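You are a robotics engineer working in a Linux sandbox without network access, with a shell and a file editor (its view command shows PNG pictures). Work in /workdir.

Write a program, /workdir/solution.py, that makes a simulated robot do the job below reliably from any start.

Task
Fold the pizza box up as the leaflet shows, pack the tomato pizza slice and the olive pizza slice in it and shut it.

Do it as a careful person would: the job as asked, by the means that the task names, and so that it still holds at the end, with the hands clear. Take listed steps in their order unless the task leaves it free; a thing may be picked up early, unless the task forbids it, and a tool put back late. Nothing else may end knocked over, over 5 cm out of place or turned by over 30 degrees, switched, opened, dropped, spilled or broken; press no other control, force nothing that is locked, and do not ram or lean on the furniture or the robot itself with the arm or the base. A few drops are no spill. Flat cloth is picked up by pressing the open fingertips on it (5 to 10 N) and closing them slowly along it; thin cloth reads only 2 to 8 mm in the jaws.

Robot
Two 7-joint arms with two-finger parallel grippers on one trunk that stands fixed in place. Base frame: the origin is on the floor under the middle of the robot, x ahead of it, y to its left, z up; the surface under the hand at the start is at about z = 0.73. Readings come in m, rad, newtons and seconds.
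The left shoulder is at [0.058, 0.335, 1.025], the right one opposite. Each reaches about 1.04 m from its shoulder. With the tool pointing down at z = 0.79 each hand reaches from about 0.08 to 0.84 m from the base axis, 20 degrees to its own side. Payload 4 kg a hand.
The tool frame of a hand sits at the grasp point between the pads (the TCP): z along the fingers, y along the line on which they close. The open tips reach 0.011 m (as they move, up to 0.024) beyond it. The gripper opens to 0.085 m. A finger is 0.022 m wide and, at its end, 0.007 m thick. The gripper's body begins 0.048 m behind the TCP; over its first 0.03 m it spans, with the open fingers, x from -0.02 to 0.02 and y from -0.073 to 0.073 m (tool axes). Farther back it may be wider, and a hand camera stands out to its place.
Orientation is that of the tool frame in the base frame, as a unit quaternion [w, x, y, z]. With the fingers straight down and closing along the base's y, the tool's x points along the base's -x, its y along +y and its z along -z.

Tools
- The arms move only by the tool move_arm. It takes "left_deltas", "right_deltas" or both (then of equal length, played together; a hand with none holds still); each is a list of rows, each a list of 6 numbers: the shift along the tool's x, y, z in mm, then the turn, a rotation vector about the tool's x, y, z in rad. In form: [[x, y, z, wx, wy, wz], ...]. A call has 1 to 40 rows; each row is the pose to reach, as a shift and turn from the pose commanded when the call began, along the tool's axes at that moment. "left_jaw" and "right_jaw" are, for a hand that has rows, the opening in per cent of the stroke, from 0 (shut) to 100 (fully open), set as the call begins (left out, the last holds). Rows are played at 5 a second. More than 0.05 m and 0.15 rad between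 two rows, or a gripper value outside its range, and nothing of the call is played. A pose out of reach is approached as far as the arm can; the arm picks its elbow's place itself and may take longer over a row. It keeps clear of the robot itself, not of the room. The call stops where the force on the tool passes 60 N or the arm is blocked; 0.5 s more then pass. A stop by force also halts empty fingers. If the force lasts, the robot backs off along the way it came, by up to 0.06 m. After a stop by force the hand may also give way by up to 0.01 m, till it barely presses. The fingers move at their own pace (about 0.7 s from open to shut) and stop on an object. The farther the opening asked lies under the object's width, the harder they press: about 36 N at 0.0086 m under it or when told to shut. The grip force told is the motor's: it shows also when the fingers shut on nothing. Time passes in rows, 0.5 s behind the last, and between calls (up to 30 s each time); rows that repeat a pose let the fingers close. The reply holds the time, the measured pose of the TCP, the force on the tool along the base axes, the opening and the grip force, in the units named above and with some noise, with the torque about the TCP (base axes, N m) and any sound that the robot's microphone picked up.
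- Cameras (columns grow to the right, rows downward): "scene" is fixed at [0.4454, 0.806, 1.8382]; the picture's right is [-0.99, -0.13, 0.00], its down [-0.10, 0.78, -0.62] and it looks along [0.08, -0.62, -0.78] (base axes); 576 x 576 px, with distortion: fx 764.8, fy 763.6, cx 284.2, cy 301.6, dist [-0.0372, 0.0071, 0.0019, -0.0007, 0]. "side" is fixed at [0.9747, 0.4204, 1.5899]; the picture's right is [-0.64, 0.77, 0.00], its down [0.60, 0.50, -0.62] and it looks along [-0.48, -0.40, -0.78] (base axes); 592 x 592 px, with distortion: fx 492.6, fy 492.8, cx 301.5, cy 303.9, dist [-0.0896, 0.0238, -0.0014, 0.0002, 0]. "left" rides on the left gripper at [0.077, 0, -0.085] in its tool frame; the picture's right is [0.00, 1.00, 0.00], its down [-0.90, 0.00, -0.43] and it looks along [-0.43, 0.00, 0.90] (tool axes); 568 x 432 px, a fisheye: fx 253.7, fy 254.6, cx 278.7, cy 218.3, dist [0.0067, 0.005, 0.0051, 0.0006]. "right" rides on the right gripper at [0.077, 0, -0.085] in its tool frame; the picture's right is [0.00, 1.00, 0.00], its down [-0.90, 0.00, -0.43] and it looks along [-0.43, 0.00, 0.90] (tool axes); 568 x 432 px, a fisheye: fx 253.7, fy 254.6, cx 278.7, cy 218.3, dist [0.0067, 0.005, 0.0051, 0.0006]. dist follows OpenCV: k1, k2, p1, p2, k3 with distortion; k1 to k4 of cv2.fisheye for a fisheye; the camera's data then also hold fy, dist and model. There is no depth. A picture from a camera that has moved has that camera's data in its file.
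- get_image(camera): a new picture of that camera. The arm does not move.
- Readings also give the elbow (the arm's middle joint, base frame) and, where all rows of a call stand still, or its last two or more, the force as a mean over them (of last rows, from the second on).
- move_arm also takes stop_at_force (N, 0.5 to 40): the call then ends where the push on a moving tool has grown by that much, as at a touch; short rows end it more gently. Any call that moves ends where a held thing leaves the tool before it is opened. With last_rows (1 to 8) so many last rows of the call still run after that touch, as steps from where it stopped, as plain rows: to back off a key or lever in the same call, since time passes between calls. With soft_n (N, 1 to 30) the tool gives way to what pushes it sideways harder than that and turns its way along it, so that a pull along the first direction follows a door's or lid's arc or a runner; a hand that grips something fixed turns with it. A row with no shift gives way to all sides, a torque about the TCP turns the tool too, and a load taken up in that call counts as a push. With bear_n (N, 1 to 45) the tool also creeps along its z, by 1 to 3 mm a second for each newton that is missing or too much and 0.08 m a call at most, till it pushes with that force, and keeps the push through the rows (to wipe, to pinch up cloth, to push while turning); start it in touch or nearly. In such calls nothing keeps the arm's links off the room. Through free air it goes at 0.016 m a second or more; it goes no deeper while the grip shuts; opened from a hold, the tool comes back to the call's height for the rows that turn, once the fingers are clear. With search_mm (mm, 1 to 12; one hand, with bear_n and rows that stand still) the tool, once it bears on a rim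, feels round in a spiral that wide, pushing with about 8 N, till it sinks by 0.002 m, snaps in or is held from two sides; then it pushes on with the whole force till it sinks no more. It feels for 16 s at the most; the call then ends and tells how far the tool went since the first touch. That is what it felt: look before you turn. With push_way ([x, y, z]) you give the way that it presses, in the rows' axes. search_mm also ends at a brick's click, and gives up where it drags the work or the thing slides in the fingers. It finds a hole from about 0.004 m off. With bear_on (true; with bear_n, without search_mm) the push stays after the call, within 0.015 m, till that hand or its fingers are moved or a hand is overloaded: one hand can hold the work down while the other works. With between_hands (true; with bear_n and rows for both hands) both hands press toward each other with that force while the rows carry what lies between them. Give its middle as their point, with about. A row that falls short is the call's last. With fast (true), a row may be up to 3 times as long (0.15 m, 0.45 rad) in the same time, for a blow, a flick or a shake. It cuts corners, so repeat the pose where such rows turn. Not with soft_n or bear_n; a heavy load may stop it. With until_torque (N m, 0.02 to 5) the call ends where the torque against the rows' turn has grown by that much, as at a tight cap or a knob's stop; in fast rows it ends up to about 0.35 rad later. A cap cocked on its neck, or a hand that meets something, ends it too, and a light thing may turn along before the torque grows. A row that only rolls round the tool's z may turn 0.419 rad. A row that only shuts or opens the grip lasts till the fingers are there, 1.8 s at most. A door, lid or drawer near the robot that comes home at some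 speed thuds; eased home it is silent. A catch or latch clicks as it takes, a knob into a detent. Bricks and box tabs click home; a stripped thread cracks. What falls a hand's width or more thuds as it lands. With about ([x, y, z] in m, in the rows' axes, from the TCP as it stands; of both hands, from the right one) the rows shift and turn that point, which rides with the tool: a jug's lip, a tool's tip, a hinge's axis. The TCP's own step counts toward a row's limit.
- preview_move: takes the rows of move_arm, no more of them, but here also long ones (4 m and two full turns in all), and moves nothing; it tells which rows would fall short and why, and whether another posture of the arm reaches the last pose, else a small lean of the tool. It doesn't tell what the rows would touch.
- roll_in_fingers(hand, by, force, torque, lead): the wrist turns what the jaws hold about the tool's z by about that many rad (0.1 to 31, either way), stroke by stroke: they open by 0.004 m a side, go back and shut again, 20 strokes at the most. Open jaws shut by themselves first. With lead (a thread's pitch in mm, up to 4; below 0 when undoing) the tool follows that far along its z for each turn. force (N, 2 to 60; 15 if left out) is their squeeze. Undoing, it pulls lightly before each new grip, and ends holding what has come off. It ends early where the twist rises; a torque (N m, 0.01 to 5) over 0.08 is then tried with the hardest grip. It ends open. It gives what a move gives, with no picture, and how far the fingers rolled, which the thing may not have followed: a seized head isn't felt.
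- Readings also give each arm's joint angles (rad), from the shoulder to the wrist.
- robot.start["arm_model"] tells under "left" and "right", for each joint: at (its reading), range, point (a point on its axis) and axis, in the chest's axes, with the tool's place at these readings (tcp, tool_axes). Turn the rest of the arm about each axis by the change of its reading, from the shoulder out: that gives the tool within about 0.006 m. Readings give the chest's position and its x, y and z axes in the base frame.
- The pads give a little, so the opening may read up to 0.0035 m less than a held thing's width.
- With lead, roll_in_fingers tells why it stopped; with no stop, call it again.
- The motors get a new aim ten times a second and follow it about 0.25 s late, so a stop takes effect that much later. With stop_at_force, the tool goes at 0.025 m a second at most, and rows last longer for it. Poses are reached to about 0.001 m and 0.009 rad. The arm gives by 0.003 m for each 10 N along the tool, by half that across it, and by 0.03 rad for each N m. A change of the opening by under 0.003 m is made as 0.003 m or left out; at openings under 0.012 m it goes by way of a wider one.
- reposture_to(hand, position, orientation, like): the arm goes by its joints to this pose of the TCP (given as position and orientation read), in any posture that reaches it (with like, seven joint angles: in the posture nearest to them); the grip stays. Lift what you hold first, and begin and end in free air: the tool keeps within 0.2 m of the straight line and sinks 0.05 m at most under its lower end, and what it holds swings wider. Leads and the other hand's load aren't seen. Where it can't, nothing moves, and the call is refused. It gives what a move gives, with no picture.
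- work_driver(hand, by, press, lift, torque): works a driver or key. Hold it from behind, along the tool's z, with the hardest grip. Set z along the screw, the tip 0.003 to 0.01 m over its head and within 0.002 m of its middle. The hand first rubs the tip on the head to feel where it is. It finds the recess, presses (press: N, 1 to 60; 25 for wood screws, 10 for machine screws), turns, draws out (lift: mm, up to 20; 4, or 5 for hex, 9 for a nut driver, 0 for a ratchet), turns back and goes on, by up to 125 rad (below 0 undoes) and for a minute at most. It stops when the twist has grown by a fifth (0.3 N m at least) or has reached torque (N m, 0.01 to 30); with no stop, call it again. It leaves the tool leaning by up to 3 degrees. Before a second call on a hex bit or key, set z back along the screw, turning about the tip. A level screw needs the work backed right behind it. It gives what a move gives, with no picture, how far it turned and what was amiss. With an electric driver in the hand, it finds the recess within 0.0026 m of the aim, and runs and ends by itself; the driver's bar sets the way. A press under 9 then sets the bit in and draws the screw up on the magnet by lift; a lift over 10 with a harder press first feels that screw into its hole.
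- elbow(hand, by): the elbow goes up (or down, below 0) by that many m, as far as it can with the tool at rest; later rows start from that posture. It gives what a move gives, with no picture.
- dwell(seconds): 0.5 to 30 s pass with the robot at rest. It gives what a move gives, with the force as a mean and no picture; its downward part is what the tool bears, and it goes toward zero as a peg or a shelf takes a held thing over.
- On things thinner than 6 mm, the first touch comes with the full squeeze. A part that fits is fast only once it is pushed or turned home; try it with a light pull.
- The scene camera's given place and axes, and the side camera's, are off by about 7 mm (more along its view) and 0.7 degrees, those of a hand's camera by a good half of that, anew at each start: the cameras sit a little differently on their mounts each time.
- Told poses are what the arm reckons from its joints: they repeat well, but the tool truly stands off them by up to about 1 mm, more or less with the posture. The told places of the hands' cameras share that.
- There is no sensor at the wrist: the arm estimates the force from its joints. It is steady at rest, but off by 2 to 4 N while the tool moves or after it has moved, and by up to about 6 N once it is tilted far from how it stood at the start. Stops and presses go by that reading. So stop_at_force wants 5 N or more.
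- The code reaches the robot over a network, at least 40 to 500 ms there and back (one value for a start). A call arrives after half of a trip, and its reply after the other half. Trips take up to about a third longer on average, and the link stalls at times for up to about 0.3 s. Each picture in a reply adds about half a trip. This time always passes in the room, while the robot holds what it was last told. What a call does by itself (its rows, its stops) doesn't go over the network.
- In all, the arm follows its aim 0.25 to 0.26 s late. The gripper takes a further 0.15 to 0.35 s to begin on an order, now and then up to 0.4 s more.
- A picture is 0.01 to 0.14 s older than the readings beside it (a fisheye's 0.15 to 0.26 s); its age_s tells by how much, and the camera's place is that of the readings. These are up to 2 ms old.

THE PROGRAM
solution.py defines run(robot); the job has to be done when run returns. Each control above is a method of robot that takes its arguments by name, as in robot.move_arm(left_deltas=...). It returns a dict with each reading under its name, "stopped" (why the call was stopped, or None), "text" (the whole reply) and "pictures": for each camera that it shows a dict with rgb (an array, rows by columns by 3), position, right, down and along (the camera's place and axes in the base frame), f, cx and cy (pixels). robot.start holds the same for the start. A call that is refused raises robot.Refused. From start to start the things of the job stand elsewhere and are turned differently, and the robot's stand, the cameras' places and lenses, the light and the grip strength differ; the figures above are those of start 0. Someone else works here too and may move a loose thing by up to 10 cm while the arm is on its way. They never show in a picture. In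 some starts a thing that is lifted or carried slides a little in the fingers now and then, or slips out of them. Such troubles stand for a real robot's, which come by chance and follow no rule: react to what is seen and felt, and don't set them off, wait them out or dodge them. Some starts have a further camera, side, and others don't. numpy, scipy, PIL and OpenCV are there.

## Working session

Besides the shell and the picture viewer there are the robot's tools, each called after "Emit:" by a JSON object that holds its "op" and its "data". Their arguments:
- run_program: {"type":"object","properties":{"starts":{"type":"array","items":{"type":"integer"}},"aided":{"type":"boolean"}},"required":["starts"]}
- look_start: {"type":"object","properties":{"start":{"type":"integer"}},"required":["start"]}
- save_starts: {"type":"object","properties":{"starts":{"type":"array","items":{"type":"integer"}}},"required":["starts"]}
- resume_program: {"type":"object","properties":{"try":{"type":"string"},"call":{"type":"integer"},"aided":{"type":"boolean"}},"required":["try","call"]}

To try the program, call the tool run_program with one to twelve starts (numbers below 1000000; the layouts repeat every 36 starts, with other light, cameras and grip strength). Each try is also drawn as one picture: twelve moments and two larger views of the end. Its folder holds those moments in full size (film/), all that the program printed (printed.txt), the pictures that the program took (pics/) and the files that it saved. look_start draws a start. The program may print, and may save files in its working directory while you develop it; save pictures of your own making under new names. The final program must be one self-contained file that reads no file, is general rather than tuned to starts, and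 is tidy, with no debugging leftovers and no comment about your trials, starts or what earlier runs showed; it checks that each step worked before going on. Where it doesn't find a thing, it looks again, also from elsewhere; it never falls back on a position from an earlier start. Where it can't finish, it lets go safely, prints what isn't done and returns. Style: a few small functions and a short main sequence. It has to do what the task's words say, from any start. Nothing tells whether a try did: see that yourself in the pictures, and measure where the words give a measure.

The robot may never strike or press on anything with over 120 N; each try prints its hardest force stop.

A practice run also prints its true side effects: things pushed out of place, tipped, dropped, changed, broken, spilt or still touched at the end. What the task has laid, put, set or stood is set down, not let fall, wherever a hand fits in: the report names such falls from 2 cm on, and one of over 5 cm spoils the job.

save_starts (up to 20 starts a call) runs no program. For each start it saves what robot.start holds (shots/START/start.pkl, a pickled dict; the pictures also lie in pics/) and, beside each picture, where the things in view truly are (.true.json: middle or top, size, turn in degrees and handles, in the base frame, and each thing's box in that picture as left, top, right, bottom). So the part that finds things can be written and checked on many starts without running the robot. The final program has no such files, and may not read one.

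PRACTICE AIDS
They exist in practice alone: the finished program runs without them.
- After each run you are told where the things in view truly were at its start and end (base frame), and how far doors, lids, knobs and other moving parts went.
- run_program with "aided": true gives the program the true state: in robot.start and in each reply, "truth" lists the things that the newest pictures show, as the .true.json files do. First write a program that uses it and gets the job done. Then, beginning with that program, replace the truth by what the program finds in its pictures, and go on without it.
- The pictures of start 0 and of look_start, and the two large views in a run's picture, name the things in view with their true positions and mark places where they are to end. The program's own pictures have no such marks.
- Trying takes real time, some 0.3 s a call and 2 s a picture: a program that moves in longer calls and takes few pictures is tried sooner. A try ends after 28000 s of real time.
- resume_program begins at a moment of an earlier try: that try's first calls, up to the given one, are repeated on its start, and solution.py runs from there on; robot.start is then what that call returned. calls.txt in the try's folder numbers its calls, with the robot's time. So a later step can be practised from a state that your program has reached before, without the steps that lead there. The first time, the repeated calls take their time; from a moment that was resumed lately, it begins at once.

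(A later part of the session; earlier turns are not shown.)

```bash
cd /workdir; cat p/b_vis.py p/c_vis.py; cat w/mk.py w/dbg.py w/sum.sh w/lg.sh w/ed.py; ls runs | tail -30
```

```text
# ---------------------------------------------------------------- seeing

CARD_TINT = 0.42  # by how much log(red / blue) of the card lies above that of the table
FOLDS = (90, 100, 80, 70, 60, 50, 40, 30, 20, 0, -12, -24)


def table_tint(picture):
    """The tint that is frequent in the picture together with the tint of card."""
    rgb = cv2.GaussianBlur(picture["rgb"].astype(np.float32), (0, 0), 1.5)
    rgb = rgb[rgb.min(2) > 30]
    counts, bins = np.histogram(np.log(rgb[:, 0] / rgb[:, 2]), np.arange(-0.3, 1.3, 0.02))
    counts, apart = np.convolve(counts, [1, 2, 3, 2, 1], "same"), round(CARD_TINT / 0.02)
    return bins[np.argmax(counts[:-apart] * counts[apart:].astype(float))] + 0.01


class View:
    """A picture of a hand's camera. `tint` is 0 on the table and 1 on card."""

    def __init__(self, hand, picture, mount, white):
        self.hand, self.picture, self.white = hand, picture, white
        self.told = shift(1000 * np.array(picture["position"]))
        self.told[:3, :3] = Rotation.from_matrix(
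            np.column_stack([picture[axis] for axis in ("right", "down", "along")])).as_matrix()
        self.camera = self.mounted(mount)
        self.rgb = cv2.GaussianBlur(picture["rgb"].astype(np.float32), (0, 0), 0.7) + 1
        down, across = np.indices(self.rgb.shape[:2])
        down, across = (down - picture["cy"]) / picture["f"], abs(across - picture["cx"]) / picture["f"]
        self.rgb[(down > 0.27) | (down > 0.07) & (across < 0.16)] = np.nan
        self.tint = np.minimum((np.log(self.rgb[..., 0] / self.rgb[..., 2]) - white) / CARD_TINT, 1)
        self.tint[~(self.rgb.max(2) > 22)] = np.nan

    def mounted(self, mount):
        return self.told @ shift(mount[:3]) @ turn(mount[3:])

    def sample(self, image, xy, z=TABLE):
        """The image's values at a two-dimensional array of places on a level plane."""
        rays = apply(np.linalg.inv(self.camera), np.dstack([xy, np.full(xy.shape[:2], z)]))
        radius = np.hypot(rays[..., 0], rays[..., 1]) + 1e-9
        angle = np.arctan2(radius, rays[..., 2])
        scale = angle * np.polyval([*self.picture["dist"][::-1], 1], angle ** 2) / radius
        u = self.picture["f"] * scale * rays[..., 0] + self.picture["cx"]
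        v = self.picture["fy"] * scale * rays[..., 1] + self.picture["cy"]
        u[angle > 1.15] = -9
        return cv2.remap(image, np.float32(u), np.float32(v), cv2.INTER_LINEAR, borderValue=[np.nan] * 4)

    def evidence(self, xy):
        """+1 where card is seen, -1 where the table is, 0 where neither."""
        return np.nan_to_num(np.clip(4 * self.sample(self.tint, xy) - 2, -1, 1))

    def steepness(self, xy):
        """1 straight under the camera, less where it sees the table at a slant."""
        height = self.camera[2, 3] - TABLE
        return height / np.hypot(height, np.linalg.norm(xy - self.camera[:2, 3], axis=-1))


def cast(camera, points):
    """Where the rays from a camera through these points meet the table."""
    eye = camera[:3, 3]
    return eye[:2] + (points[:, :2] - eye[:2]) * (eye[2] - TABLE) / np.maximum(eye[2] - points[:, 2:], 10)


def grid(middle, half, step):
    """Places in a square; the rows run along y."""
    offsets = np.arange(-half, half + step / 2, step)
    return np.dstack(np.meshgrid(middle[0] + offsets, middle[1] + offsets))


def paint(polygons, places):
    """1 at the places of a grid that these polygons cover."""
    mask, step = np.zeros(places.shape[:2], np.float32), places[0, 1, 0] - places[0, 0, 0]
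    for polygon in polygons:
        cv2.fillConvexPoly(mask, np.int32((polygon - places[0, 0]) / step * 16), 1, shift=4)
    return mask


def silhouette(view, place, angles):
    return [cast(view.camera, corners) for corners in folded(on_table(*place), angles)]


def best_match(evidence, places, templates):
    """The score and the (x, y, yaw) at which one of the templates, given by yaw, fits best."""
    best = (-np.inf, None)
    for yaw, template in templates:
        scores = cv2.filter2D(evidence, -1, template, borderType=cv2.BORDER_CONSTANT)
        index = np.unravel_index(scores.argmax(), scores.shape)
        if scores[index] > best[0]:
            best = (scores[index], np.array([*places[index], yaw]))
    return best


def search_box(views, place, angles, yaws):
    """The box's rough place, from where its silhouette covers the most card and the least table."""
    places = grid(place[:2], 600, 5)
    evidence = np.float32(sum(view.evidence(places) for view in views))

    def template(yaw):
        mask = sum(paint(silhouette(view, (*place[:2], yaw), angles), grid(place[:2], 400, 5)) for view in views)
        return 1.5 * mask - 0.5 * cv2.dilate(mask, np.ones((7, 7)))
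    return best_match(evidence, places, ((yaw, template(yaw)) for yaw in yaws))[1]


def search_angles(views, place, angles, names):
    """The angles, with those of the named hinges chosen to explain the views best; upright ones win a tie."""
    places = grid(apply(on_table(*place), 85 * Y), 400, 2.5)
    evidence = [view.evidence(places) * view.steepness(places) ** 3 for view in views]
    candidates = [{**angles, **dict(zip(names, folds))} for folds in product(FOLDS, repeat=len(names))]
    scores = np.array([sum((paint(silhouette(view, place, candidate), places) * seen).sum()
                           for view, seen in zip(views, evidence)) for candidate in candidates])
    return candidates[np.argmax(scores > scores.max() - 8)]


def rim():
    """Points along the edges of all panels: each lies a share of the way between two corners."""
    rows, first = [], 0
    for panel in PANELS.values():
        for i, corner in enumerate(panel.outline):
            j = (i + 1) % len(panel.outline)
            count = int(np.linalg.norm(panel.outline[j] - corner) / 7)
            rows += [(first + i, first + j, (k + 1) / (count + 1)) for k in range(count)]
        first += len(panel.outline)
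    start, end, share = np.array(rows).T
    return start.astype(int), end.astype(int), share[:, None]


def rim_points(corners, which=slice(None), table=rim()):
    start, end, share = (column[which] for column in table)
    corners = np.vstack(corners)
    along = corners[end] - corners[start]
    return corners[start] + share * along, along


def find_edges(view, place, angles, reach):
    """Where the card's edge is seen within `reach` of the silhouette.

    Returns the indices of the rim points, their outward normals and the edge in the camera's frame."""
    corners = folded(on_table(*place), angles)
    points, along = rim_points(corners)
    flat = cast(view.camera, points)
    normal = (cast(view.camera, points + along / 100) - flat)[:, ::-1] * (1, -1)
    normal /= np.linalg.norm(normal, axis=1, keepdims=True) + 1e-9
    places = grid(np.mean(flat, axis=0), 500, 2)
    mask = paint(silhouette(view, place, angles), places)

    def covered(distance):
        cells = np.rint((flat + distance * normal - places[0, 0]) / 2).astype(int).clip(0, len(mask) - 1)
        return mask[cells[:, 1], cells[:, 0]] > 0
    normal[covered(5)] *= -1
    which = np.flatnonzero(covered(-5) & ~covered(5) & ~covered(9))
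    offsets = np.arange(-reach - 4, reach + 4.1, 0.5)
    profile = view.sample(view.tint, flat[which, None] + offsets[:, None] * normal[which, None])
    means = np.lib.stride_tricks.sliding_window_view(profile, 8, axis=1).mean(2)
    inner, outer = means[:, :-9], means[:, 9:]
    drop = np.where((inner > 0.5) & (outer < 0.5), inner - outer, 0)
    weight = np.clip(drop - 0.8 * drop.max(1, keepdims=True), 0, None) + 1e-9
    offset = weight @ offsets[8:-8] / weight.sum(1)
    good = (drop.max(1) > 0.4) & (abs(offset) < reach - 1)
    edge = np.c_[flat[which] + offset[:, None] * normal[which], np.full(len(which), TABLE)]
    return which[good], normal[which[good]], apply(np.linalg.inv(view.camera), edge[good])


def fit_box(views, place, angles, reaches=(24, 16, 10, 6), mounts=None):
    """Fit the box's place and bent hinges, and the cameras' `mounts` if given, to the card's edges.

    Returns the place, the angles, the mounts and by how much each edge point misses the fit."""
    names = [name for name in angles if angles[name]]
    first = np.r_[place, 0, [angles[name] for name in names], [0.0] * (12 if mounts else 0)]
    leeway = np.r_[99, 99, 99, 1, [10] * len(names), [4, 4, 6, 0.5, 0.5, 0.5] * (2 if mounts else 0)]

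    def unpack(values):
        return values[:3], {**angles, **dict(zip(names, values[4:]))}, \
            mounts and dict(zip(HANDS, values[-12:].reshape(2, 6)))

    def misses(values, edges):
        place, angles, mounts = unpack(values)
        corners, rows = folded(on_table(*place), angles), []
        for view, (which, normal, edge) in zip(views, edges):
            camera = view.mounted(mounts[view.hand]) if mounts else view.camera
            gap = cast(camera, apply(camera, edge)) - cast(camera, rim_points(corners, which)[0])
            rows.append((gap * normal).sum(1) - values[3])
        return np.concatenate(rows)

    def cost(values, edges, scale):
        miss = misses(values, edges) / scale
        return np.r_[(values - first) / leeway, scale * np.sign(miss) * np.sqrt(np.log1p(miss ** 2))]

    values = first
    for reach in reaches:
        edges = [find_edges(view, *unpack(values)[:2], reach) for view in views]
        values = least_squares(cost, values, args=(edges, reach / 5), x_scale=np.minimum(leeway, 4), max_nfev=20).x
        for view in views if mounts else ():
            view.camera = view.mounted(unpack(values)[2][view.hand])
    return *unpack(values), abs(misses(values, edges))


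Slice = namedtuple("Slice", "place redness")
SLICE = np.array([(-62.5, -27, 0), (62.5, -27, 0), (62.5, 27, 0), (-62.5, 27, 0)])


def slice_mask(place, places, margin=0):
    return paint([apply(on_table(*place), SLICE + margin * np.sign(SLICE))[:, :2]], places)


def slice_templates(yaws, step):
    """For each yaw, weights that give the mean over a slice less the mean around it."""
    for yaw in yaws:
        inner, outer = (slice_mask((0, 0, yaw), grid((0, 0), 84, step), margin) for margin in (-step / 2, 8))
        yield yaw, inner / inner.sum() - (outer - inner) / (outer - inner).sum()


def find_slices(view, middle, half):
    """The slices in a square of the table, told by their toppings' speckles, which are no straight edges."""
    places, found = grid(middle, half + 80, 3), []
    rgb = view.sample(view.rgb, places, TABLE + 22)
    warm = np.uint8((rgb[..., 0] > 1.3 * np.exp(view.white) * rgb[..., 2]) & (places[..., 1] < BENCH_END))
    warm = cv2.erode(cv2.morphologyEx(warm, cv2.MORPH_CLOSE, np.ones((7, 7))), np.ones((7, 7)))
    green = rgb[..., 1] / np.nanpercentile(view.rgb[..., 1], 95)
    texture = np.sqrt(np.nan_to_num(cv2.cornerMinEigenVal(np.float32(np.nan_to_num(green)), 5)).clip(0))
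    speckle = np.clip(texture / 0.04 - 0.5, 0, 1) * warm
    for _ in range(4):
        score, place = best_match(speckle, places, slice_templates(range(0, 180, 9), 3))
        if score < 0.35 or len(found) == 2:
            break
        if np.all(abs(place[:2] - middle) < half):
            found.append(measure_slice(view, place))
            place = found[-1].place
        speckle[slice_mask(place, places, 12) > 0] = 0
    return found


def measure_slice(view, place):
    """Fit a rectangle to the slice's warm colour."""
    places = grid(place[:2], 100, 1)
    rgb = view.sample(view.rgb, places, TABLE + 24)
    warmth = np.nan_to_num(rgb[..., 0] - np.exp(view.white) * rgb[..., 2])
    warmth = cv2.morphologyEx(warmth, cv2.MORPH_CLOSE, cv2.getStructuringElement(cv2.MORPH_ELLIPSE, (17, 17)))
    for spread in (16, 3):
        level = np.median(warmth[slice_mask(place, places, -8) > 0]) + 1
        evidence = np.clip(warmth / level - 0.6, 0, 0.3) * slice_mask(place, places, 24)
        place = best_match(evidence, places, slice_templates(place[2] + np.linspace(-spread, spread, 7), 1))[1]
    topping = np.nansum(rgb[slice_mask(place, places, -12) > 0], axis=0) + 1
    return Slice(place, topping[0] / topping[1])


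def table_edge(views, y):
    """The x of the last long step from dark to bright in front of the robot."""
    places = grid((300, y), 400, 2)[:, 125:245]
    light = np.log(np.vstack([view.sample(view.rgb, places)[..., 0] for view in views]))
    rise = np.ma.median(np.ma.masked_invalid(light[:, 5:] - light[:, :-5]), axis=0).filled(0)
    steps = np.flatnonzero(rise > 0.1)
    if not len(steps):
        raise Trouble("the table's edge is not seen")
    return places[0, steps[-1], 0]


"""mk.py [final] | [exp] [run:call[:steps] ...]: build solution.py"""
import sys,glob,pickle,re,numpy as np
src=''.join(open(f).read() for f in sorted(glob.glob('/workdir/p/*.py')))
a=sys.argv[1:]
if a!=['final']:
    states=[]; exp='exp' in a
    for rc in a:
        if rc=='exp': continue
        run,call,n=(rc+':99').split(':')[:3]; d=glob.glob(f'/workdir/runs/{run}*')[0]; log=open(d+'/log.txt').read()
        m=re.search(r'#STEP (.*) call %s t(\d+)'%call,log)
        if m: states.append((float(m[2]),int(call),m[1],int(n),pickle.load(open(f'{d}/state_{call}.pkl','rb'))))
        else:
            name=[x[0] for x in re.findall(r'#STEP (.*) call (\d+)',log) if int(x[1])<int(call)][-1]
            t=[float(x[1]) for x in re.findall(r'^[ !](\d+) t(\d+)',log,re.M) if int(x[0])<=int(call)][-1]
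            states.append((t,int(call),name,int(n),[r for r in pickle.load(open(d+'/sees.pkl','rb')) if r['n']>=int(call)][0]['before']))
    np.set_printoptions(precision=5,linewidth=10**6)
    src+='\nfrom numpy import array\nSTATES=%r\nBASE,STATE=0,None\n'%(states,)+open('/workdir/w/dbg.py').read()
    if exp: src+=open('/workdir/w/exp.py').read()
open('/workdir/solution.py','w').write(src); compile(src,'s','exec')


# ================================================================ practice harness (not part of the final program)
import builtins, pickle, traceback, time as _time
np.set_printoptions(precision=1, suppress=True, linewidth=220)
def print(*a):
    with open('log.txt', 'a') as f: builtins.print(*a, file=f)
SHORT = {'near side': 'right side', 'far side': 'left side', 'near wing': 'right lid wing', 'far wing': 'left lid wing', 'flap': 'lid flap',
         **{f'{a} {e} ear': f'{b} {e} ear' for a, b in (('near', 'right'), ('far', 'left')) for e in ('front', 'back')}}
abbr = lambda n: ''.join(w[0] if i < len(n.split()) - 1 else w[:4] for i, w in enumerate(n.split()))
class Spy:
    def __init__(s, robot):
        s.r, s.start, s.Refused, s.n, s.T, s.t, s.seen, s.fresh = robot, robot.start, robot.Refused, BASE, {}, 0, {}, set()
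        s.note(robot.start)
    def note(s, r):
        t = r.get('truth')
        if t:
            for x in (t['things'] if isinstance(t, dict) else t): s.T[x['name']] = x; s.fresh.add(x['name'])
        s.t = r.get('t', s.t)
    def angle(s, n): return s.T.get('pizza box ' + SHORT.get(n, n), {}).get('now')
    def changes(s):
        o = []
        for n in PANELS:
            a = s.angle(n)
            if a is not None and abs(a - s.seen.get(n, 0)) > 2.5: s.seen[n] = a; o.append('%s=%.0f' % (abbr(n), a))
        for n, t in s.T.items():
            if n in ('pizza box', 'tomato pizza slice', 'olive pizza slice', 'serving board', 'pizza box leaflet'):
                k = np.r_[np.array(t['centre']) * 1000, t['yaw'] % 360, t['tilt']]
                if n not in s.seen or abs(k - s.seen[n]).max() > 2.5: s.seen[n] = k; o.append('%s%s' % (n.split()[0 if 'slice' in n else -1], k.round().astype(int).tolist()))
        return ' '.join(o)
    def __getattr__(s, name):
        def call(**kw):
            r = getattr(s.r, name)(**kw); s.n += 1; s.note(r)
            if name != 'get_image':
                extra = [l[:170] for l in r['text'].split('\n') if l and not l.startswith(('stopped: no', 'stopped: None', 't:', 'left_', 'right_', 'chest', 'stops so far', 'left joints', 'right joints'))]
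                who = [f.name for f in traceback.extract_stack()[:-1] if f.name not in ('call', 'play', 'move', 'run', 'attempt', '<module>', '_run', '_run_code', '_run_module_as_main', 'run_steps')][-2:]
                hs = [h for h in HANDS if h + '_deltas' in kw] or [kw.get('hand', 'left')]
                print('%s%d t%.0f %s' % ('!' if extra else ' ', s.n, s.t, '.'.join(who)), *['%s F%s w%.0f/%.1f j7=%.1f' % (h[0], np.round(r[h + '_contact_force']).astype(int).tolist(), r[h + '_gripper_width'] * 1000, r[h + '_grasp_force'], r[h + '_joint angles'][6]) for h in hs], s.changes(), extra or '')
            return r
        return call
    def place(s):
        P = []; Q = []
        for n, q in ((' left side', (-91, 0)), (' right side', (91, 0)), (' front wall', (0, -94.6)), (' back wall', (0, 94.7)), (' lid flap', None), ('', (0, 0))):
            t = s.T.get('pizza box' + n)
            if t and q and 'pizza box' + n in s.fresh: P.append(t['pivot' if n else 'centre'][:2]); Q.append(q)
        if len(P) < 3: return None
        P = np.array(P) @ [1000, 1000j]; Q = np.array(Q) @ [1, 1j]
        r = ((P - P.mean()) * np.conj(Q - Q.mean())).sum(); r /= abs(r); c = P.mean() - r * Q.mean()
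        return np.array([c.real, c.imag, np.degrees(np.angle(r)) % 360])
_see, _fit, _attempt, _survey, _find = Job.see, fit_box, attempt, survey, find_slices
LAST = {}; ONCE = True
def fit_box(*a, **k):
    r = _fit(*a, **k); LAST['q'] = '%d/%d' % ((r[3] < 2).sum(), len(r[3])); return r
def state(job): return dict(clicks=job.arms.clicks, goal=job.goal, place=job.place, angles=job.angles, mounts=job.mounts, whites=job.whites, edge=job.edge, slices=[tuple(p) for p in job.slices])
def report(job, tag, hinges=()):
    spy = job.robot; tr = spy.place()
    err = None if tr is None else np.r_[job.place[:2] - tr[:2], wrap(job.place[2] - tr[2])]
    off = ['%s %.0f/%.0f' % (abbr(n), a, spy.angle(n)) for n, a in job.angles.items() if spy.angle(n) is not None and (n in hinges or abs(a - spy.angle(n)) > 14 and not n.endswith(' ear'))]
    print('%s%d %s' % ('*' if err is not None and abs(err).max() > 2.5 else '-', spy.n, tag), job.place, 'err', err, LAST.get('q'), *off, spy.changes())
def see(job, hands, hinges=(), **k):
    spy = job.robot; spy.fresh.clear(); before = pickle.loads(pickle.dumps(state(job))); n = spy.n
    try: return _see(job, hands, hinges, **k)
    finally:
        report(job, 'see ' + ''.join(h[0] for h in hands), hinges)
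        LOG.append(dict(n=n, hands=list(hands), hinges=list(hinges), before=before, truth=spy.place(), angles={a: spy.angle(a) for a in PANELS})); pickle.dump(LOG, open('sees.pkl', 'wb'))
Job.see = see; LOG = []
_locate = Job.locate
def locate(job, views, hinges=()):
    if len(views) == 1: job.robot.fresh.clear()
    r = _locate(job, views, hinges); LAST['q'] = r[2]; d = r[0] - job.place
    if len(views) == 1: print('%s%d confirm' % ('*' if r[2] < 45 or np.any(abs(d) > (6, 6, 2)) else '-', job.robot.n), d, r[2])
    return r
Job.locate = locate
def find_slices(*a):
    r = _find(*a); print('-  slices', [(p.place.round().tolist(), round(float(p.redness), 2)) for p in r]); return r
def attempt(job, step):
    print('#STEP', step.name, 'call', job.robot.n, 't%.0f' % job.robot.t); pickle.dump(state(job), open('state_%d.pkl' % job.robot.n, 'wb'))
    _attempt(job, step)
    if step.name.startswith('shut'): job.arms.wait(20); job.look(step.wanted)
def survey(job):
    if STATE:
        job.__dict__.update(STATE); job.arms.clicks = STATE.get('clicks', 2 * (job.angles['front wall'] >= 80)); job.slices = [Slice(*p) for p in job.slices]; return
    _survey(job); report(job, 'survey'); print('-  edge', job.edge, 'board', job.board, job.mounts)
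_run = run
def run(robot):
    global BASE, STATE
    if STATES:
        _, BASE, name, n, STATE = min(STATES, key=lambda s: abs(s[0] - robot.start["t"]))
        STEPS[:] = STEPS[[s.name for s in STEPS].index(name):][:n]
    spy = Spy(robot)
    try: _run(spy)
    except Exception: print('!CRASH', traceback.format_exc())
    print('#END call', spy.n, 't%.0f' % spy.t, {abbr(n): round(spy.angle(n)) for n in PANELS if spy.angle(n) is not None})
#!/bin/bash
# sum.sh RUN: troubles, repeated steps and the end state of each start
for d in /workdir/runs/$1_start*; do echo "== $(basename $d)"; sed -E "s/\['stops so far[^']*'\]//; s/'stops so far[^']*', //; s/ j7=[-0-9.]+//g; s/ w0\/[0-9.]+//g; s/\(the readings.*//; s/; the commanded pose.*//; s/'//g" $d/log.txt | grep -E '^[^ #-]|^#END' | grep -vE 'pack.pick.*as much as|heard: click, click\]|^\*.* see lr .*err \[ ?-?[0-5]\.[0-9]? +-?[0-3]\.|^\*.*confirm \[ ?-?[0-8]\.[0-9]? +-?[0-8]\.' | cut -c1-${2:-190}; done
#!/bin/bash
# lg.sh RUN [pattern]: the log without the quiet lines and without grip / joint readings
f=$(ls -d /workdir/runs/$1*/log.txt | head -1)
sed -E "s/\['stops so far[^']*'\]//; s/'stops so far[^']*', //; s/ j7=[-0-9.]+//g; s/ w0\/[0-9.]+//g; s/\(the readings.*//; s/; the commanded pose.*//" $f | grep -E "${2:-.}" | cut -c1-${3:-200}
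def sub(f,a,b,n=1):
    f='/workdir/'+f; s=open(f).read(); assert s.count(a)>=1,(f,a); open(f,'w').write(s.replace(a,b) if n==0 else s.replace(a,b,n))
def between(f,a,b,new):
    f='/workdir/'+f; s=open(f).read(); i=s.index(a); j=s.index(b,i+1) if b else len(s); open(f,'w').write(s[:i]+new+s[j:])
074_start179
075_start157
075_start159
075_start177
076_start164
076_start173
077_start363
077_start365
077_start366
077_start372
077_start378
077_start379
077_start381
077_start382
077_start384
077_start387
077_start388
077_start394
078_start720
078_start721
078_start722
078_start724
078_start727
078_start728
078_start729
078_start730
078_start731
078_start734
078_start737
078_start750
```

```bash
cd /workdir; ls runs/078_start724 runs/078_start724/pics | head -120; tail -30 runs/078_start724/calls.txt | cut -c1-250; cat runs/078_start724/printed.txt
```

```text
runs/078_start724:
calls.txt
film
film.png
pics
printed.txt
solution.py

runs/078_start724/pics:
000_left.json
000_left.png
000_right.json
000_right.png
000_scene.json
000_scene.png
000_side.json
000_side.png
005_left.json
005_left.png
006_right.json
006_right.png
011_left.json
011_left.png
012_right.json
012_right.png
021_left.json
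021_left.png
022_right.json
022_right.png
025_left.json
025_left.png
026_right.json
026_right.png
029_left.json
029_left.png
050_left.json
050_left.png
051_right.json
051_right.png
054_right.json
054_right.png
075_left.json
075_left.png
076_right.json
076_right.png
078_left.json
078_left.png
089_left.json
089_left.png
090_right.json
090_right.png
093_left.json
093_left.png
104_left.json
104_left.png
105_right.json
105_right.png
107_left.json
107_left.png
118_left.json
118_left.png
119_right.json
119_right.png
121_right.json
121_right.png
132_left.json
132_left.png
133_right.json
133_right.png
135_left.json
135_left.png
161_left.json
161_left.png
162_right.json
162_right.png
164_left.json
164_left.png
191_left.json
191_left.png
192_right.json
192_right.png
194_right.json
194_right.png
202_left.json
202_left.png
203_right.json
203_right.png
205_right.json
205_right.png
223_left.json
223_left.png
224_right.json
224_right.png
226_right.json
226_right.png
238_left.json
238_left.png
239_right.json
239_right.png
242_left.json
242_left.png
243_right.json
243_right.png
245_left.json
245_left.png
263_left.json
263_left.png
264_right.json
264_right.png
266_right.json
266_right.png
273_left.json
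273_left.png
274_right.json
274_right.png
276_right.json
276_right.png
293_left.json
293_left.png
294_right.json
305 623.4 s move_arm
306 624.2 s move_arm
307 625.6 s move_arm
308 627.8 s move_arm
309 628.9 s move_arm
310 630.7 s move_arm
311 630.8 s get_image
312 630.9 s get_image
313 633.3 s move_arm
314 634.5 s move_arm
315 635.3 s move_arm
316 636.1 s move_arm
317 637.3 s move_arm
318 637.4 s get_image
319 637.6 s get_image
320 639.9 s move_arm
321 640.9 s move_arm
322 641.8 s move_arm
323 642.5 s move_arm
324 643.8 s move_arm
325 643.8 s get_image
326 644.0 s get_image
327 646.6 s move_arm
328 647.7 s move_arm
329 648.5 s move_arm
330 649.3 s move_arm
331 650.6 s move_arm
332 650.7 s get_image
333 650.9 s get_image
334 653.6 s move_arm
packing the slices: the left hand cannot reach
packing the slices: the left hand cannot reach
packing the slices: the left hand cannot reach
packing the slices: the left hand cannot reach
Stopped: packing the slices did not work. Not done: packing the slices, shutting the lid.
```

```bash
cd /workdir; python3 w/mk.py; ls runs/078_start724/pics/*.png | tail -22; sed -n 270,312p runs/078_start724/calls.txt | tr '\n' ';'
```

```text
runs/078_start724/pics/274_right.png
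runs/078_start724/pics/276_right.png
runs/078_start724/pics/293_left.png
runs/078_start724/pics/294_right.png
runs/078_start724/pics/296_right.png
runs/078_start724/pics/308_left.png
runs/078_start724/pics/309_right.png
runs/078_start724/pics/312_left.png
runs/078_start724/pics/315_left.png
runs/078_start724/pics/318_left.png
runs/078_start724/pics/328_right.png
runs/078_start724/pics/334_left.png
runs/078_start724/pics/337_left.png
runs/078_start724/pics/340_left.png
runs/078_start724/pics/355_left.png
runs/078_start724/pics/356_right.png
runs/078_start724/pics/362_left.png
runs/078_start724/pics/363_right.png
runs/078_start724/pics/369_left.png
runs/078_start724/pics/370_right.png
runs/078_start724/pics/377_left.png
runs/078_start724/pics/378_right.png
270 563.9 s get_image;271 564.8 s move_arm;272 567.4 s move_arm;273 567.5 s get_image;274 568.5 s move_arm;275 572.7 s move_arm;276 572.8 s get_image;277 575.0 s move_arm;278 576.5 s move_arm;279 578.8 s move_arm;280 579.6 s move_arm;281 581.6 s move_arm;282 584.0 s move_arm;283 585.6 s move_arm;284 589.8 s move_arm;285 589.9 s get_image;286 593.9 s move_arm;287 595.9 s move_arm;288 597.3 s move_arm;289 598.1 s move_arm;290 599.4 s move_arm;291 599.4 s get_image;292 600.4 s move_arm;293 602.8 s move_arm;294 602.9 s get_image;295 603.9 s move_arm;296 607.7 s move_arm;297 607.8 s get_image;298 609.3 s move_arm;299 610.8 s move_arm;300 613.1 s move_arm;301 613.9 s move_arm;302 615.9 s move_arm;303 618.5 s move_arm;304 620.1 s move_arm;305 623.4 s move_arm;306 624.2 s move_arm;307 625.6 s move_arm;308 627.8 s move_arm;309 628.9 s move_arm;310 630.7 s move_arm;311 630.8 s get_image;312 630.9 s get_image;
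```

Emit:
{"op": "run_program", "data": {"starts": [724,727,729], "aided": true}}

```text
start 724: the program ran to its end; ended at 656 s after 333 calls; force stops 0; side effects: olive slice was dropped, not set down; olive pizza slice was let fall 5 cm into its place; picture: runs/079_start724/film.png
truly, at the start (base frame, m): pizza box middle [0.367, -0.083, 0.731], turned 180.0 degrees; tomato pizza slice middle [0.317, 0.289, 0.75], turned 62.0 degrees; pizza box inside top [0.367, -0.084, 0.732], turned 180.0 degrees; olive pizza slice middle [0.394, 0.251, 0.75], turned 67.0 degrees; bottle pump middle [0.501, 0.57, 0.796], turned 0.0 degrees; pizza box leaflet middle [0.732, -0.117, 0.863], turned -72.0 degrees; pizza box left side middle [0.484, -0.084, 0.731], turned to 0.0 degrees (shut 90.0, open 0.0); palm brush middle [0.58, 0.575, 0.774], turned 90.0 degrees; pizza box left back ear middle [0.483, -0.204, 0.731], turned to 0.0 degrees (shut 90.0, open 0.0); serving board middle [0.355, 0.27, 0.736], turned -26.0 degrees; pizza box left front ear middle [0.485, 0.037, 0.731], turned to -0.0 degrees (shut 90.0, open 0.0); pizza box back wall middle [0.366, -0.204, 0.731], turned to -0.0 degrees (shut 90.0, open 0.0); pizza box left lid wing middle [0.474, -0.326, 0.731], turned to 0.0 degrees (shut 90.0, open 0.0); pizza box front wall middle [0.368, 0.038, 0.731], turned to -0.0 degrees (shut 90.0, open 0.0); small wooden board middle [0.585, 0.645, 0.771], turned -90.0 degrees; pizza box wall top middle [0.369, 0.066, 0.731], turned to -0.0 degrees (shut 90.0, open 0.0)
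truly, at the end (base frame, m): pizza box middle [0.309, -0.01, 0.731], turned 180.0 degrees; tomato pizza slice middle [0.312, -0.059, 0.74], turned 180.0 degrees; pizza box inside top [0.309, -0.011, 0.732], turned 180.0 degrees; olive pizza slice middle [0.322, 0.037, 0.74], turned -177.0 degrees; pizza box wall top middle [0.309, 0.083, 0.783], turned to 93.8 degrees (shut 90.0, open 0.0); pizza box front wall middle [0.309, 0.085, 0.757], turned to 89.5 degrees (shut 90.0, open 0.0); pizza box inner wall middle [0.309, 0.08, 0.757], turned to 85.3 degrees (shut 90.0, open 0.0); pizza box right front ear middle [0.248, 0.083, 0.757], turned to 89.6 degrees (shut 90.0, open 0.0); pizza box right lid wing middle [0.221, -0.251, 0.752], turned to 93.6 degrees (shut 90.0, open 0.0); pizza box left front ear middle [0.371, 0.082, 0.757], turned to 89.6 degrees (shut 90.0, open 0.0); pizza box right back ear middle [0.245, -0.1, 0.757], turned to 94.5 degrees (shut 90.0, open 0.0); pizza box right side middle [0.218, -0.01, 0.757], turned to 90.4 degrees (shut 90.0, open 0.0); pizza box lid middle [0.308, -0.248, 0.731], turned to 0.0 degrees (shut 90.0, open 0.0); pizza box left lid wing middle [0.394, -0.252, 0.752], turned to 93.4 degrees (shut 90.0, open 0.0); pizza box left back ear middle [0.372, -0.101, 0.757], turned to 92.7 degrees (shut 90.0, open 0.0); pizza box back wall middle [0.308, -0.131, 0.731], turned to 0.0 degrees (shut 90.0, open 0.0)
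truly, parts that move: pizza box left side turns from 90 (shut) to 0 (open) degrees: 0 at the start, 0 to 149.8 on the way, 89.8 at the end; pizza box left back ear turns from 90 (shut) to 0 (open) degrees: 0 at the start, -27.7 to 156.8 on the way, 92.7 at the end; pizza box left front ear turns from 90 (shut) to 0 (open) degrees: -0 at the start, -27.7 to 156 on the way, 89.6 at the end; pizza box back wall turns from 90 (shut) to 0 (open) degrees: -0 at the start, -3.7 to 79.9 on the way, 0 at the end; pizza box left lid wing turns from 90 (shut) to 0 (open) degrees: 0 at the start, 0 to 157.4 on the way, 93.4 at the end; pizza box front wall turns from 90 (shut) to 0 (open) degrees: -0 at the start, -0.1 to 90.6 on the way, 89.5 at the end; pizza box wall top turns from 90 (shut) to 0 (open) degrees: -0 at the start, -0 to 99.9 on the way, 93.8 at the end; pizza box inner wall turns from 90 (shut) to 0 (open) degrees: -0 at the start, -0 to 104.9 on the way, 85.3 at the end

start 727: the program ran to its end; ended at 742 s after 343 calls; force stops 0; side effects: none; picture: runs/079_start727/film.png
truly, at the start (base frame, m): pizza box middle [0.388, -0.208, 0.731], turned -180.0 degrees; tomato pizza slice middle [0.353, 0.158, 0.75], turned 166.0 degrees; pizza box inside top [0.388, -0.209, 0.732], turned -180.0 degrees; olive pizza slice middle [0.371, 0.242, 0.75], turned 171.0 degrees; pizza box leaflet middle [0.662, -0.217, 0.863], turned -87.0 degrees; pizza box left side middle [0.505, -0.207, 0.731], turned to 0.0 degrees (shut 90.0, open 0.0); pizza box left back ear middle [0.506, -0.327, 0.731], turned to 0.0 degrees (shut 90.0, open 0.0); pizza box back wall middle [0.389, -0.329, 0.731], turned to -0.0 degrees (shut 90.0, open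 0.0); pizza box left front ear middle [0.504, -0.086, 0.731], turned to -0.0 degrees (shut 90.0, open 0.0); serving board middle [0.362, 0.2, 0.736], turned 78.0 degrees; pizza box front wall middle [0.387, -0.087, 0.731], turned to -0.0 degrees (shut 90.0, open 0.0); bottle pump middle [0.501, 0.52, 0.796], turned 0.0 degrees; pizza box wall top middle [0.387, -0.059, 0.731], turned to -0.0 degrees (shut 90.0, open 0.0); pizza box left lid wing middle [0.498, -0.449, 0.731], turned to 0.0 degrees (shut 90.0, open 0.0); pizza box right side middle [0.271, -0.209, 0.731], turned to 0.0 degrees (shut 90.0, open 0.0); pizza box inner wall middle [0.387, -0.031, 0.731], turned to -0.0 degrees (shut 90.0, open 0.0)
truly, at the end (base frame, m): pizza box middle [0.308, -0.035, 0.731], turned 180.0 degrees; tomato pizza slice middle [0.311, -0.085, 0.74], turned -179.0 degrees; pizza box inside top [0.308, -0.036, 0.732], turned 180.0 degrees; olive pizza slice middle [0.312, -0.015, 0.74], turned 177.0 degrees; pizza box wall top middle [0.308, 0.058, 0.783], turned to 93.1 degrees (shut 90.0, open 0.0); pizza box lid middle [0.308, -0.041, 0.784], turned to 91.7 degrees (shut 90.0, open 0.0); pizza box lid flap middle [0.308, 0.051, 0.763], turned to 88.0 degrees (shut 90.0, open 0.0); pizza box front wall middle [0.308, 0.06, 0.757], turned to 89.5 degrees (shut 90.0, open 0.0); pizza box inner wall middle [0.308, 0.055, 0.757], turned to 86.1 degrees (shut 90.0, open 0.0); pizza box right front ear middle [0.246, 0.057, 0.756], turned to 89.6 degrees (shut 90.0, open 0.0); pizza box left front ear middle [0.37, 0.057, 0.757], turned to 89.6 degrees (shut 90.0, open 0.0); pizza box right lid wing middle [0.222, -0.036, 0.763], turned to 94.2 degrees (shut 90.0, open 0.0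); pizza box back wall middle [0.308, -0.131, 0.757], turned to 87.7 degrees (shut 90.0, open 0.0); pizza box right back ear middle [0.245, -0.127, 0.756], turned to 89.7 degrees (shut 90.0, open 0.0); pizza box right side middle [0.217, -0.035, 0.757], turned to 90.5 degrees (shut 90.0, open 0.0); pizza box left lid wing middle [0.394, -0.037, 0.763], turned to 92.8 degrees (shut 90.0, open 0.0)
truly, parts that move: pizza box left side turns from 90 (shut) to 0 (open) degrees: 0 at the start, 0 to 149.7 on the way, 89.7 at the end; pizza box left back ear turns from 90 (shut) to 0 (open) degrees: 0 at the start, -27.7 to 157.6 on the way, 89.7 at the end; pizza box back wall turns from 90 (shut) to 0 (open) degrees: -0 at the start, -3.2 to 90.5 on the way, 87.7 at the end; pizza box left front ear turns from 90 (shut) to 0 (open) degrees: -0 at the start, -27.7 to 159.6 on the way, 89.6 at the end; pizza box front wall turns from 90 (shut) to 0 (open) degrees: -0 at the start, -0.1 to 90.6 on the way, 89.5 at the end; pizza box wall top turns from 90 (shut) to 0 (open) degrees: -0 at the start, -0 to 102.1 on the way, 93.1 at the end; pizza box left lid wing turns from 90 (shut) to 0 (open) degrees: 0 at the start, 0 to 155.6 on the way, 92.8 at the end; pizza box right side turns from 90 (shut) to 0 (open) degrees: 0 at the start, 0 to 151.2 on the way, 90.5 at the end

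start 729: the program ran to its end; ended at 763 s after 362 calls; force stops 0; side effects: none; picture: runs/079_start729/film.png
truly, at the start (base frame, m): pizza box middle [0.397, -0.149, 0.731], turned 167.0 degrees; tomato pizza slice middle [0.475, 0.139, 0.75], turned -167.0 degrees; pizza box inside top [0.397, -0.15, 0.732], turned 167.0 degrees; olive pizza slice middle [0.453, 0.222, 0.75], turned -162.0 degrees; pizza box left back ear middle [0.484, -0.292, 0.731], turned to 0.0 degrees (shut 90.0, open 0.0); serving board middle [0.464, 0.181, 0.736], turned 105.0 degrees; pizza box left side middle [0.511, -0.175, 0.731], turned to 0.0 degrees (shut 90.0, open 0.0); pizza box back wall middle [0.37, -0.267, 0.731], turned to -0.0 degrees (shut 90.0, open 0.0); bottle pump middle [0.551, 0.47, 0.796], turned 0.0 degrees; pizza box leaflet middle [0.738, -0.269, 0.863], turned -107.0 degrees; pizza box left lid wing middle [0.448, -0.409, 0.731], turned to 0.0 degrees (shut 90.0, open 0.0); pizza box left front ear middle [0.538, -0.057, 0.731], turned to -0.0 degrees (shut 90.0, open 0.0); pizza box lid middle [0.344, -0.381, 0.731], turned to 0.0 degrees (shut 90.0, open 0.0); pizza box front wall middle [0.424, -0.031, 0.731], turned to -0.0 degrees (shut 90.0, open 0.0); pizza box inner wall middle [0.437, 0.023, 0.731], turned to -0.0 degrees (shut 90.0, open 0.0); pizza box right back ear middle [0.256, -0.24, 0.731], turned to 0.0 degrees (shut 90.0, open 0.0)
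truly, at the end (base frame, m): pizza box middle [0.341, -0.057, 0.731], turned 180.0 degrees; tomato pizza slice middle [0.343, -0.109, 0.74], turned 178.0 degrees; pizza box inside top [0.341, -0.058, 0.732], turned 180.0 degrees; pizza box wall top middle [0.341, 0.035, 0.783], turned to 94.4 degrees (shut 90.0, open 0.0); pizza box lid middle [0.341, -0.062, 0.781], turned to 93.0 degrees (shut 90.0, open 0.0); pizza box lid flap middle [0.341, 0.029, 0.758], turned to 86.9 degrees (shut 90.0, open 0.0); pizza box front wall middle [0.341, 0.038, 0.757], turned to 89.5 degrees (shut 90.0, open 0.0); pizza box inner wall middle [0.341, 0.033, 0.757], turned to 84.8 degrees (shut 90.0, open 0.0); pizza box right front ear middle [0.28, 0.035, 0.756], turned to 89.9 degrees (shut 90.0, open 0.0); pizza box left front ear middle [0.403, 0.035, 0.757], turned to 89.6 degrees (shut 90.0, open 0.0); pizza box back wall middle [0.341, -0.153, 0.757], turned to 88.0 degrees (shut 90.0, open 0.0); pizza box right lid wing middle [0.254, -0.059, 0.761], turned to 91.4 degrees (shut 90.0, open 0.0); pizza box right back ear middle [0.278, -0.148, 0.756], turned to 92.7 degrees (shut 90.0, open 0.0); pizza box right side middle [0.25, -0.057, 0.757], turned to 90.9 degrees (shut 90.0, open 0.0); pizza box left back ear middle [0.404, -0.148, 0.757], turned to 92.4 degrees (shut 90.0, open 0.0); pizza box left lid wing middle [0.427, -0.059, 0.761], turned to 93.8 degrees (shut 90.0, open 0.0)
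truly, parts that move: pizza box left back ear turns from 90 (shut) to 0 (open) degrees: 0 at the start, -27.7 to 158.9 on the way, 92.4 at the end; pizza box left side turns from 90 (shut) to 0 (open) degrees: 0 at the start, 0 to 149.9 on the way, 90.1 at the end; pizza box back wall turns from 90 (shut) to 0 (open) degrees: -0 at the start, -3.4 to 90.5 on the way, 88 at the end; pizza box left lid wing turns from 90 (shut) to 0 (open) degrees: 0 at the start, 0 to 157.7 on the way, 93.8 at the end; pizza box left front ear turns from 90 (shut) to 0 (open) degrees: -0 at the start, -27.7 to 157.3 on the way, 89.6 at the end; pizza box lid turns from 90 (shut) to 0 (open) degrees: 0 at the start, -0.4 to 93 on the way, 93 at the end; pizza box front wall turns from 90 (shut) to 0 (open) degrees: -0 at the start, -0.1 to 90.6 on the way, 89.5 at the end; pizza box inner wall turns from 90 (shut) to 0 (open) degrees: -0 at the start, -0 to 105.4 on the way, 84.8 at the end
```

```bash
cd /workdir; w/sum.sh 079; sed -n '/#STEP packing/,$p' runs/079_start724/log.txt | sed -E "s/\['stops so far[^']*'\]//; s/'stops so far[^']*', //" | cut -c1-330 | head -70
```

```text
== 079_start724
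!304 t626 put.travel l F[1, 2, -1] w50/0.6 olive[329, 62, 805, 157, 0] [left hand out of reach, approached as far as the arm can: row 13 (row 13: joint 1 at its end (1 is at the shoulder); s
!305 t627 put.travel l F[0, 1, -1] w50/1.0  [left hand out of reach, approached as far as the arm can: row 1 (row 1: joint 1 at its end (1 is at the shoulder); short by 0.017 m and 0.122 rad
packing the slices: the left hand cannot reach
!306 t628 let_go l F[1, 2, -1] w50/1.5 olive[332, 62, 795, 158, 0] [left hand out of reach, approached as far as the arm can: row 3 (row 3: joint 1 at its end (1 is at the shoulder); short b
!313 t637 slices_seen.travel l F[1, 3, 0]  [left hand out of reach, approached as far as the arm can: row 2 (row 2: joint 1 at its end (1 is at the shoulder); short by 0.019 m and 0.0 rad)]
!314 t637 slices_seen.travel l F[1, 2, 0]  [left hand out of reach, approached as far as the arm can: row 1 (row 1: joint 1 at its end (1 is at the shoulder); short by 0.017 m and 0.0 rad)]
packing the slices: the left hand cannot reach
!320 t644 slices_seen.travel l F[1, 4, 0]  [left hand out of reach, approached as far as the arm can: row 2 (row 2: joint 1 at its end (1 is at the shoulder); short by 0.019 m and 0.0 rad)]
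!321 t644 slices_seen.travel l F[0, 3, 1]  [left hand out of reach, approached as far as the arm can: row 1 (row 1: joint 1 at its end (1 is at the shoulder); short by 0.016 m and 0.0 rad)]
packing the slices: the left hand cannot reach
!327 t650 slices_seen.travel l F[0, 2, 1]  [left hand out of reach, approached as far as the arm can: row 2 (row 2: joint 1 at its end (1 is at the shoulder); short by 0.019 m and 0.0 rad)]
!328 t651 slices_seen.travel l F[0, 2, 0]  [left hand out of reach, approached as far as the arm can: row 1 (row 1: joint 1 at its end (1 is at the shoulder); short by 0.017 m and 0.0 rad)]
packing the slices: the left hand cannot reach
Stopped: packing the slices did not work. Not done: packing the slices, shutting the lid.
#END call 333 t656 {fwall: 90, wtop: 94, iwall: 85, bwall: 0, lid: 0, flap: 63, nside: 90, nwing: 94, nbear: 94, nfear: 90, fside: 90, fwing: 93, fbear: 93, ffear: 90}
== 079_start727
#END call 343 t741 {fwall: 90, wtop: 93, iwall: 86, bwall: 88, lid: 92, flap: 88, nside: 90, nwing: 94, nbear: 90, nfear: 90, fside: 90, fwing: 93, fbear: 90, ffear: 90}
== 079_start729
packing the slices: a finger has met the slice
#END call 362 t762 {fwall: 90, wtop: 94, iwall: 85, bwall: 88, lid: 93, flap: 87, nside: 91, nwing: 91, nbear: 93, nfear: 90, fside: 90, fwing: 94, fbear: 92, ffear: 90}
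#STEP packing the slices call 266 t560
 267 t563 slices_seen.lift l F[2, 1, 0] w0/16.9 j7=-0.7  
 268 t564 slices_seen.travel l F[0, 2, 0] w0/16.7 j7=-0.9  
-  slices []
 270 t565 slices_seen.lift l F[0, 2, 0] w0/17.2 j7=-0.9  
 271 t568 slices_seen.travel l F[1, 0, 1] w0/17.2 j7=-0.2  
-  slices [([317.0, 292.0, 62.0], 1.36), ([395.0, 252.0, 66.0], 1.26)]
 273 t569 slices_seen.lift l F[1, 1, 1] w0/17.2 j7=-0.2  
 274 t573 slices_seen.travel l F[0, 0, 1] w0/17.1 j7=2.3  
-  slices [([396.0, 252.0, 67.0], 1.28), ([318.0, 292.0, 62.0], 1.48)]
 276 t575 pick.travel l F[1, 2, 0] w71/0.0 j7=2.1  
 277 t576 pack.pick l F[1, 2, 0] w71/0.1 j7=2.3  
!278 t579 pack.pick l F[0, 2, 3] w71/0.2 j7=2.3  ["stopped in row 9 (left hand): the force on the tool changed by as much as was asked; the commanded pose now lies on the row's line, as far along as the tool got"]
 279 t580 pack.pick l F[1, 1, -1] w71/0.0 j7=2.3  
 280 t582 grip_slice.grip l F[1, 1, -1] w58/0.1 j7=2.3  
 281 t584 grip_slice.grip l F[0, 2, 0] w50/2.2 j7=2.3  
 282 t586 pick.lift l F[0, 2, -2] w50/1.4 j7=2.2 tomato[317, 290, 809, 62, 0] 
 283 t591 put.travel l F[0, 2, 0] w50/0.9 j7=-0.3 tomato[312, -59, 805, 180, 0] 
-284 confirm [-1.   0.7  0.2] 238
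 285 t595 pack.put l F[0, 2, 0] w50/1.7 j7=-0.2 tomato[312, -59, 741, 180, 0] 
 286 t597 put.grip l F[0, 2, 0] w58/0.2 j7=-0.2  
 287 t599 put.lift l F[1, 3, 0] w58/0.1 j7=-0.4  
 288 t600 slices_seen.lift l F[0, 2, 1] w58/0.0 j7=-0.4  
 289 t602 slices_seen.travel l F[1, 2, -1] w0/17.3 j7=-0.5  
-  slices [([311.0, -56.0, -1.0], 1.48)]
 291 t603 slices_seen.lift l F[1, 2, 0] w0/17.2 j7=-0.5  
 292 t605 slices_seen.travel l F[1, 1, -1] w0/16.9 j7=-0.4  
-  slices [([395.0, 252.0, 66.0], 1.26)]
 294 t606 slices_seen.lift l F[1, 1, -1] w0/16.6 j7=-0.4  
 295 t610 slices_seen.travel l F[0, 1, 1] w0/16.9 j7=0.9  
-  slices [([395.0, 252.0, 67.0], 1.24)]
 297 t611 pick.travel l F[1, 2, 0] w70/0.0 j7=0.7  
 298 t613 pack.pick l F[1, 2, 1] w70/0.1 j7=0.6  
!299 t615 pack.pick l F[0, 2, 3] w70/0.1 j7=0.5  ["stopped in row 9 (left hand): the force on the tool changed by as much as was asked; the commanded pose now lies on the row's line, as far along as the tool got"]
 300 t616 pack.pick l F[0, 1, -1] w70/0.1 j7=0.5  
 301 t618 grip_slice.grip l F[0, 1, -1] w58/0.0 j7=0.5  
 302 t621 grip_slice.grip l F[0, 1, 0] w50/1.6 j7=0.5  
 303 t622 pick.lift l F[0, 1, -2] w50/1.4 j7=0.7 olive[394, 252, 808, 67, 0] 
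!304 t626 put.travel l F[1, 2, -1] w50/0.6 j7=-1.6 olive[329, 62, 805, 157, 0] ['left hand out of reach, approached as far as the arm can: row 13 (row 13: joint 1 at its end (1 is at the shoulder); short by 0.019 m and 0.122 rad)']
!305 t627 put.travel l F[0, 1, -1] w50/1.0 j7=-1.5  ['left hand out of reach, approached as far as the arm can: row 1 (row 1: joint 1 at its end (1 is at the shoulder); short by 0.017 m and 0.122 rad)']
packing the slices: the left hand cannot reach
!306 t628 let_go l F[1, 2, -1] w50/1.5 j7=-1.6 olive[332, 62, 795, 158, 0] ['left hand out of reach, approached as far as the arm can: row 3 (row 3: joint 1 at its end (1 is at the shoulder); short by 0.006 m and 0.0 rad)']
 307 t630 let_go.grip l F[1, 2, 0] w70/0.1 j7=-1.6 olive[322, 37, 740, 183, 0] 
 308 t631 look.lift l F[0, 2, -1] w70/0.1 j7=-1.5 r F[0, 1, 0] w0/16.6 j7=-0.5  
 309 t632 look.travel l F[0, 1, -1] w0/11.6 j7=-1.8 r F[0, 1, 0] w0/17.0 j7=-0.5  
*311 see lr [312.1  -8.5 180. ] err [3.3 1.6 0.2] 598 
 312 t635 slices_seen.lift l F[0, 1, -1] w0/11.3 j7=-1.8  
!313 t637 slices_seen.travel l F[1, 3, 0] w0/11.3 j7=-1.7  ['left hand out of reach, approached as far as the arm can: row 2 (row 2: joint 1 at its end (1 is at the shoulder); short by 0.019 m and 0.0 rad)']
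!314 t637 slices_seen.travel l F[1, 2, 0] w0/11.7 j7=-1.7  ['left hand out of reach, approached as far as the arm can: row 1 (row 1: joint 1 at its end (1 is at the shoulder); short by 0.017 m and 0.0 rad)']
packing the slices: the left hand cannot reach
 315 t638 look.lift l F[1, 2, 0] w0/11.5 j7=-1.7 r F[0, 2, 0] w0/16.8 j7=-0.5  
 316 t639 look.travel l F[-1, 0, 0] w0/11.5 j7=-1.6 r F[0, 1, 0] w0/16.5 j7=-0.5  
-318 see lr [311.   -8.2 180. ] err [2.2 1.8 0.2] 560 
 319 t642 slices_seen.lift l F[-1, 0, 0] w0/11.5 j7=-1.6  
!320 t644 slices_seen.travel l F[1, 4, 0] w0/11.1 j7=-1.7  ['left hand out of reach, approached as far as the arm can: row 2 (row 2: joint 1 at its end (1 is at the shoulder); short by 0.019 m and 0.0 rad)']
!321 t644 slices_seen.travel l F[0, 3, 1] w0/11.3 j7=-1.7  ['left hand out of reach, approached as far as the arm can: row 1 (row 1: joint 1 at its end (1 is at the shoulder); short by 0.016 m and 0.0 rad)']
packing the slices: the left hand cannot reach
 322 t645 look.lift l F[0, 3, 1] w0/11.0 j7=-1.7 r F[0, 1, 1] w0/17.1 j7=-0.5  
 323 t646 look.travel l F[0, 1, 0] w0/10.7 j7=-1.6 r F[1, 1, 1] w0/16.7 j7=-0.5  
-325 see lr [311.2  -8.4 180. ] err [2.4 1.6 0.2] 574 
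 326 t649 slices_seen.lift l F[0, 1, 0] w0/10.9 j7=-1.6  
!327 t650 slices_seen.travel l F[0, 2, 1] w0/11.4 j7=-1.7  ['left hand out of reach, approached as far as the arm can: row 2 (row 2: joint 1 at its end (1 is at the shoulder); short by 0.019 m and 0.0 rad)']
!328 t651 slices_seen.travel l F[0, 2, 0] w0/11.0 j7=-1.7  ['left hand out of reach, approached as far as the arm can: row 1 (row 1: joint 1 at its end (1 is at the shoulder); short by 0.017 m and 0.0 rad)']
packing the slices: the left hand cannot reach
 329 t652 look.lift l F[0, 2, 0] w0/11.9 j7=-1.7 r F[0, 0, 1] w0/16.6 j7=-0.5  
 330 t653 look.travel l F[1, 1, -1] w0/10.9 j7=-1.6 r F[0, 0, 1] w0/16.5 j7=-0.5  
-332 see lr [311.   -8.3 180. ] err [2.2 1.8 0.2] 606 
Stopped: packing the slices did not work. Not done: packing the slices, shutting the lid.
 333 t656 lift l F[-1, 1, -2] w0/11.1 j7=-1.5 r F[0, 0, 0] w0/16.7 j7=-0.5  
#END call 333 t656 {'fwall': 90, 'wtop': 94, 'iwall': 85, 'bwall': 0, 'lid': 0, 'flap': 63, 'nside': 90, 'nwing': 94, 'nbear': 94, 'nfear': 90, 'fside': 90, 'fwing': 93, 'fbear': 93, 'ffear': 90}
```

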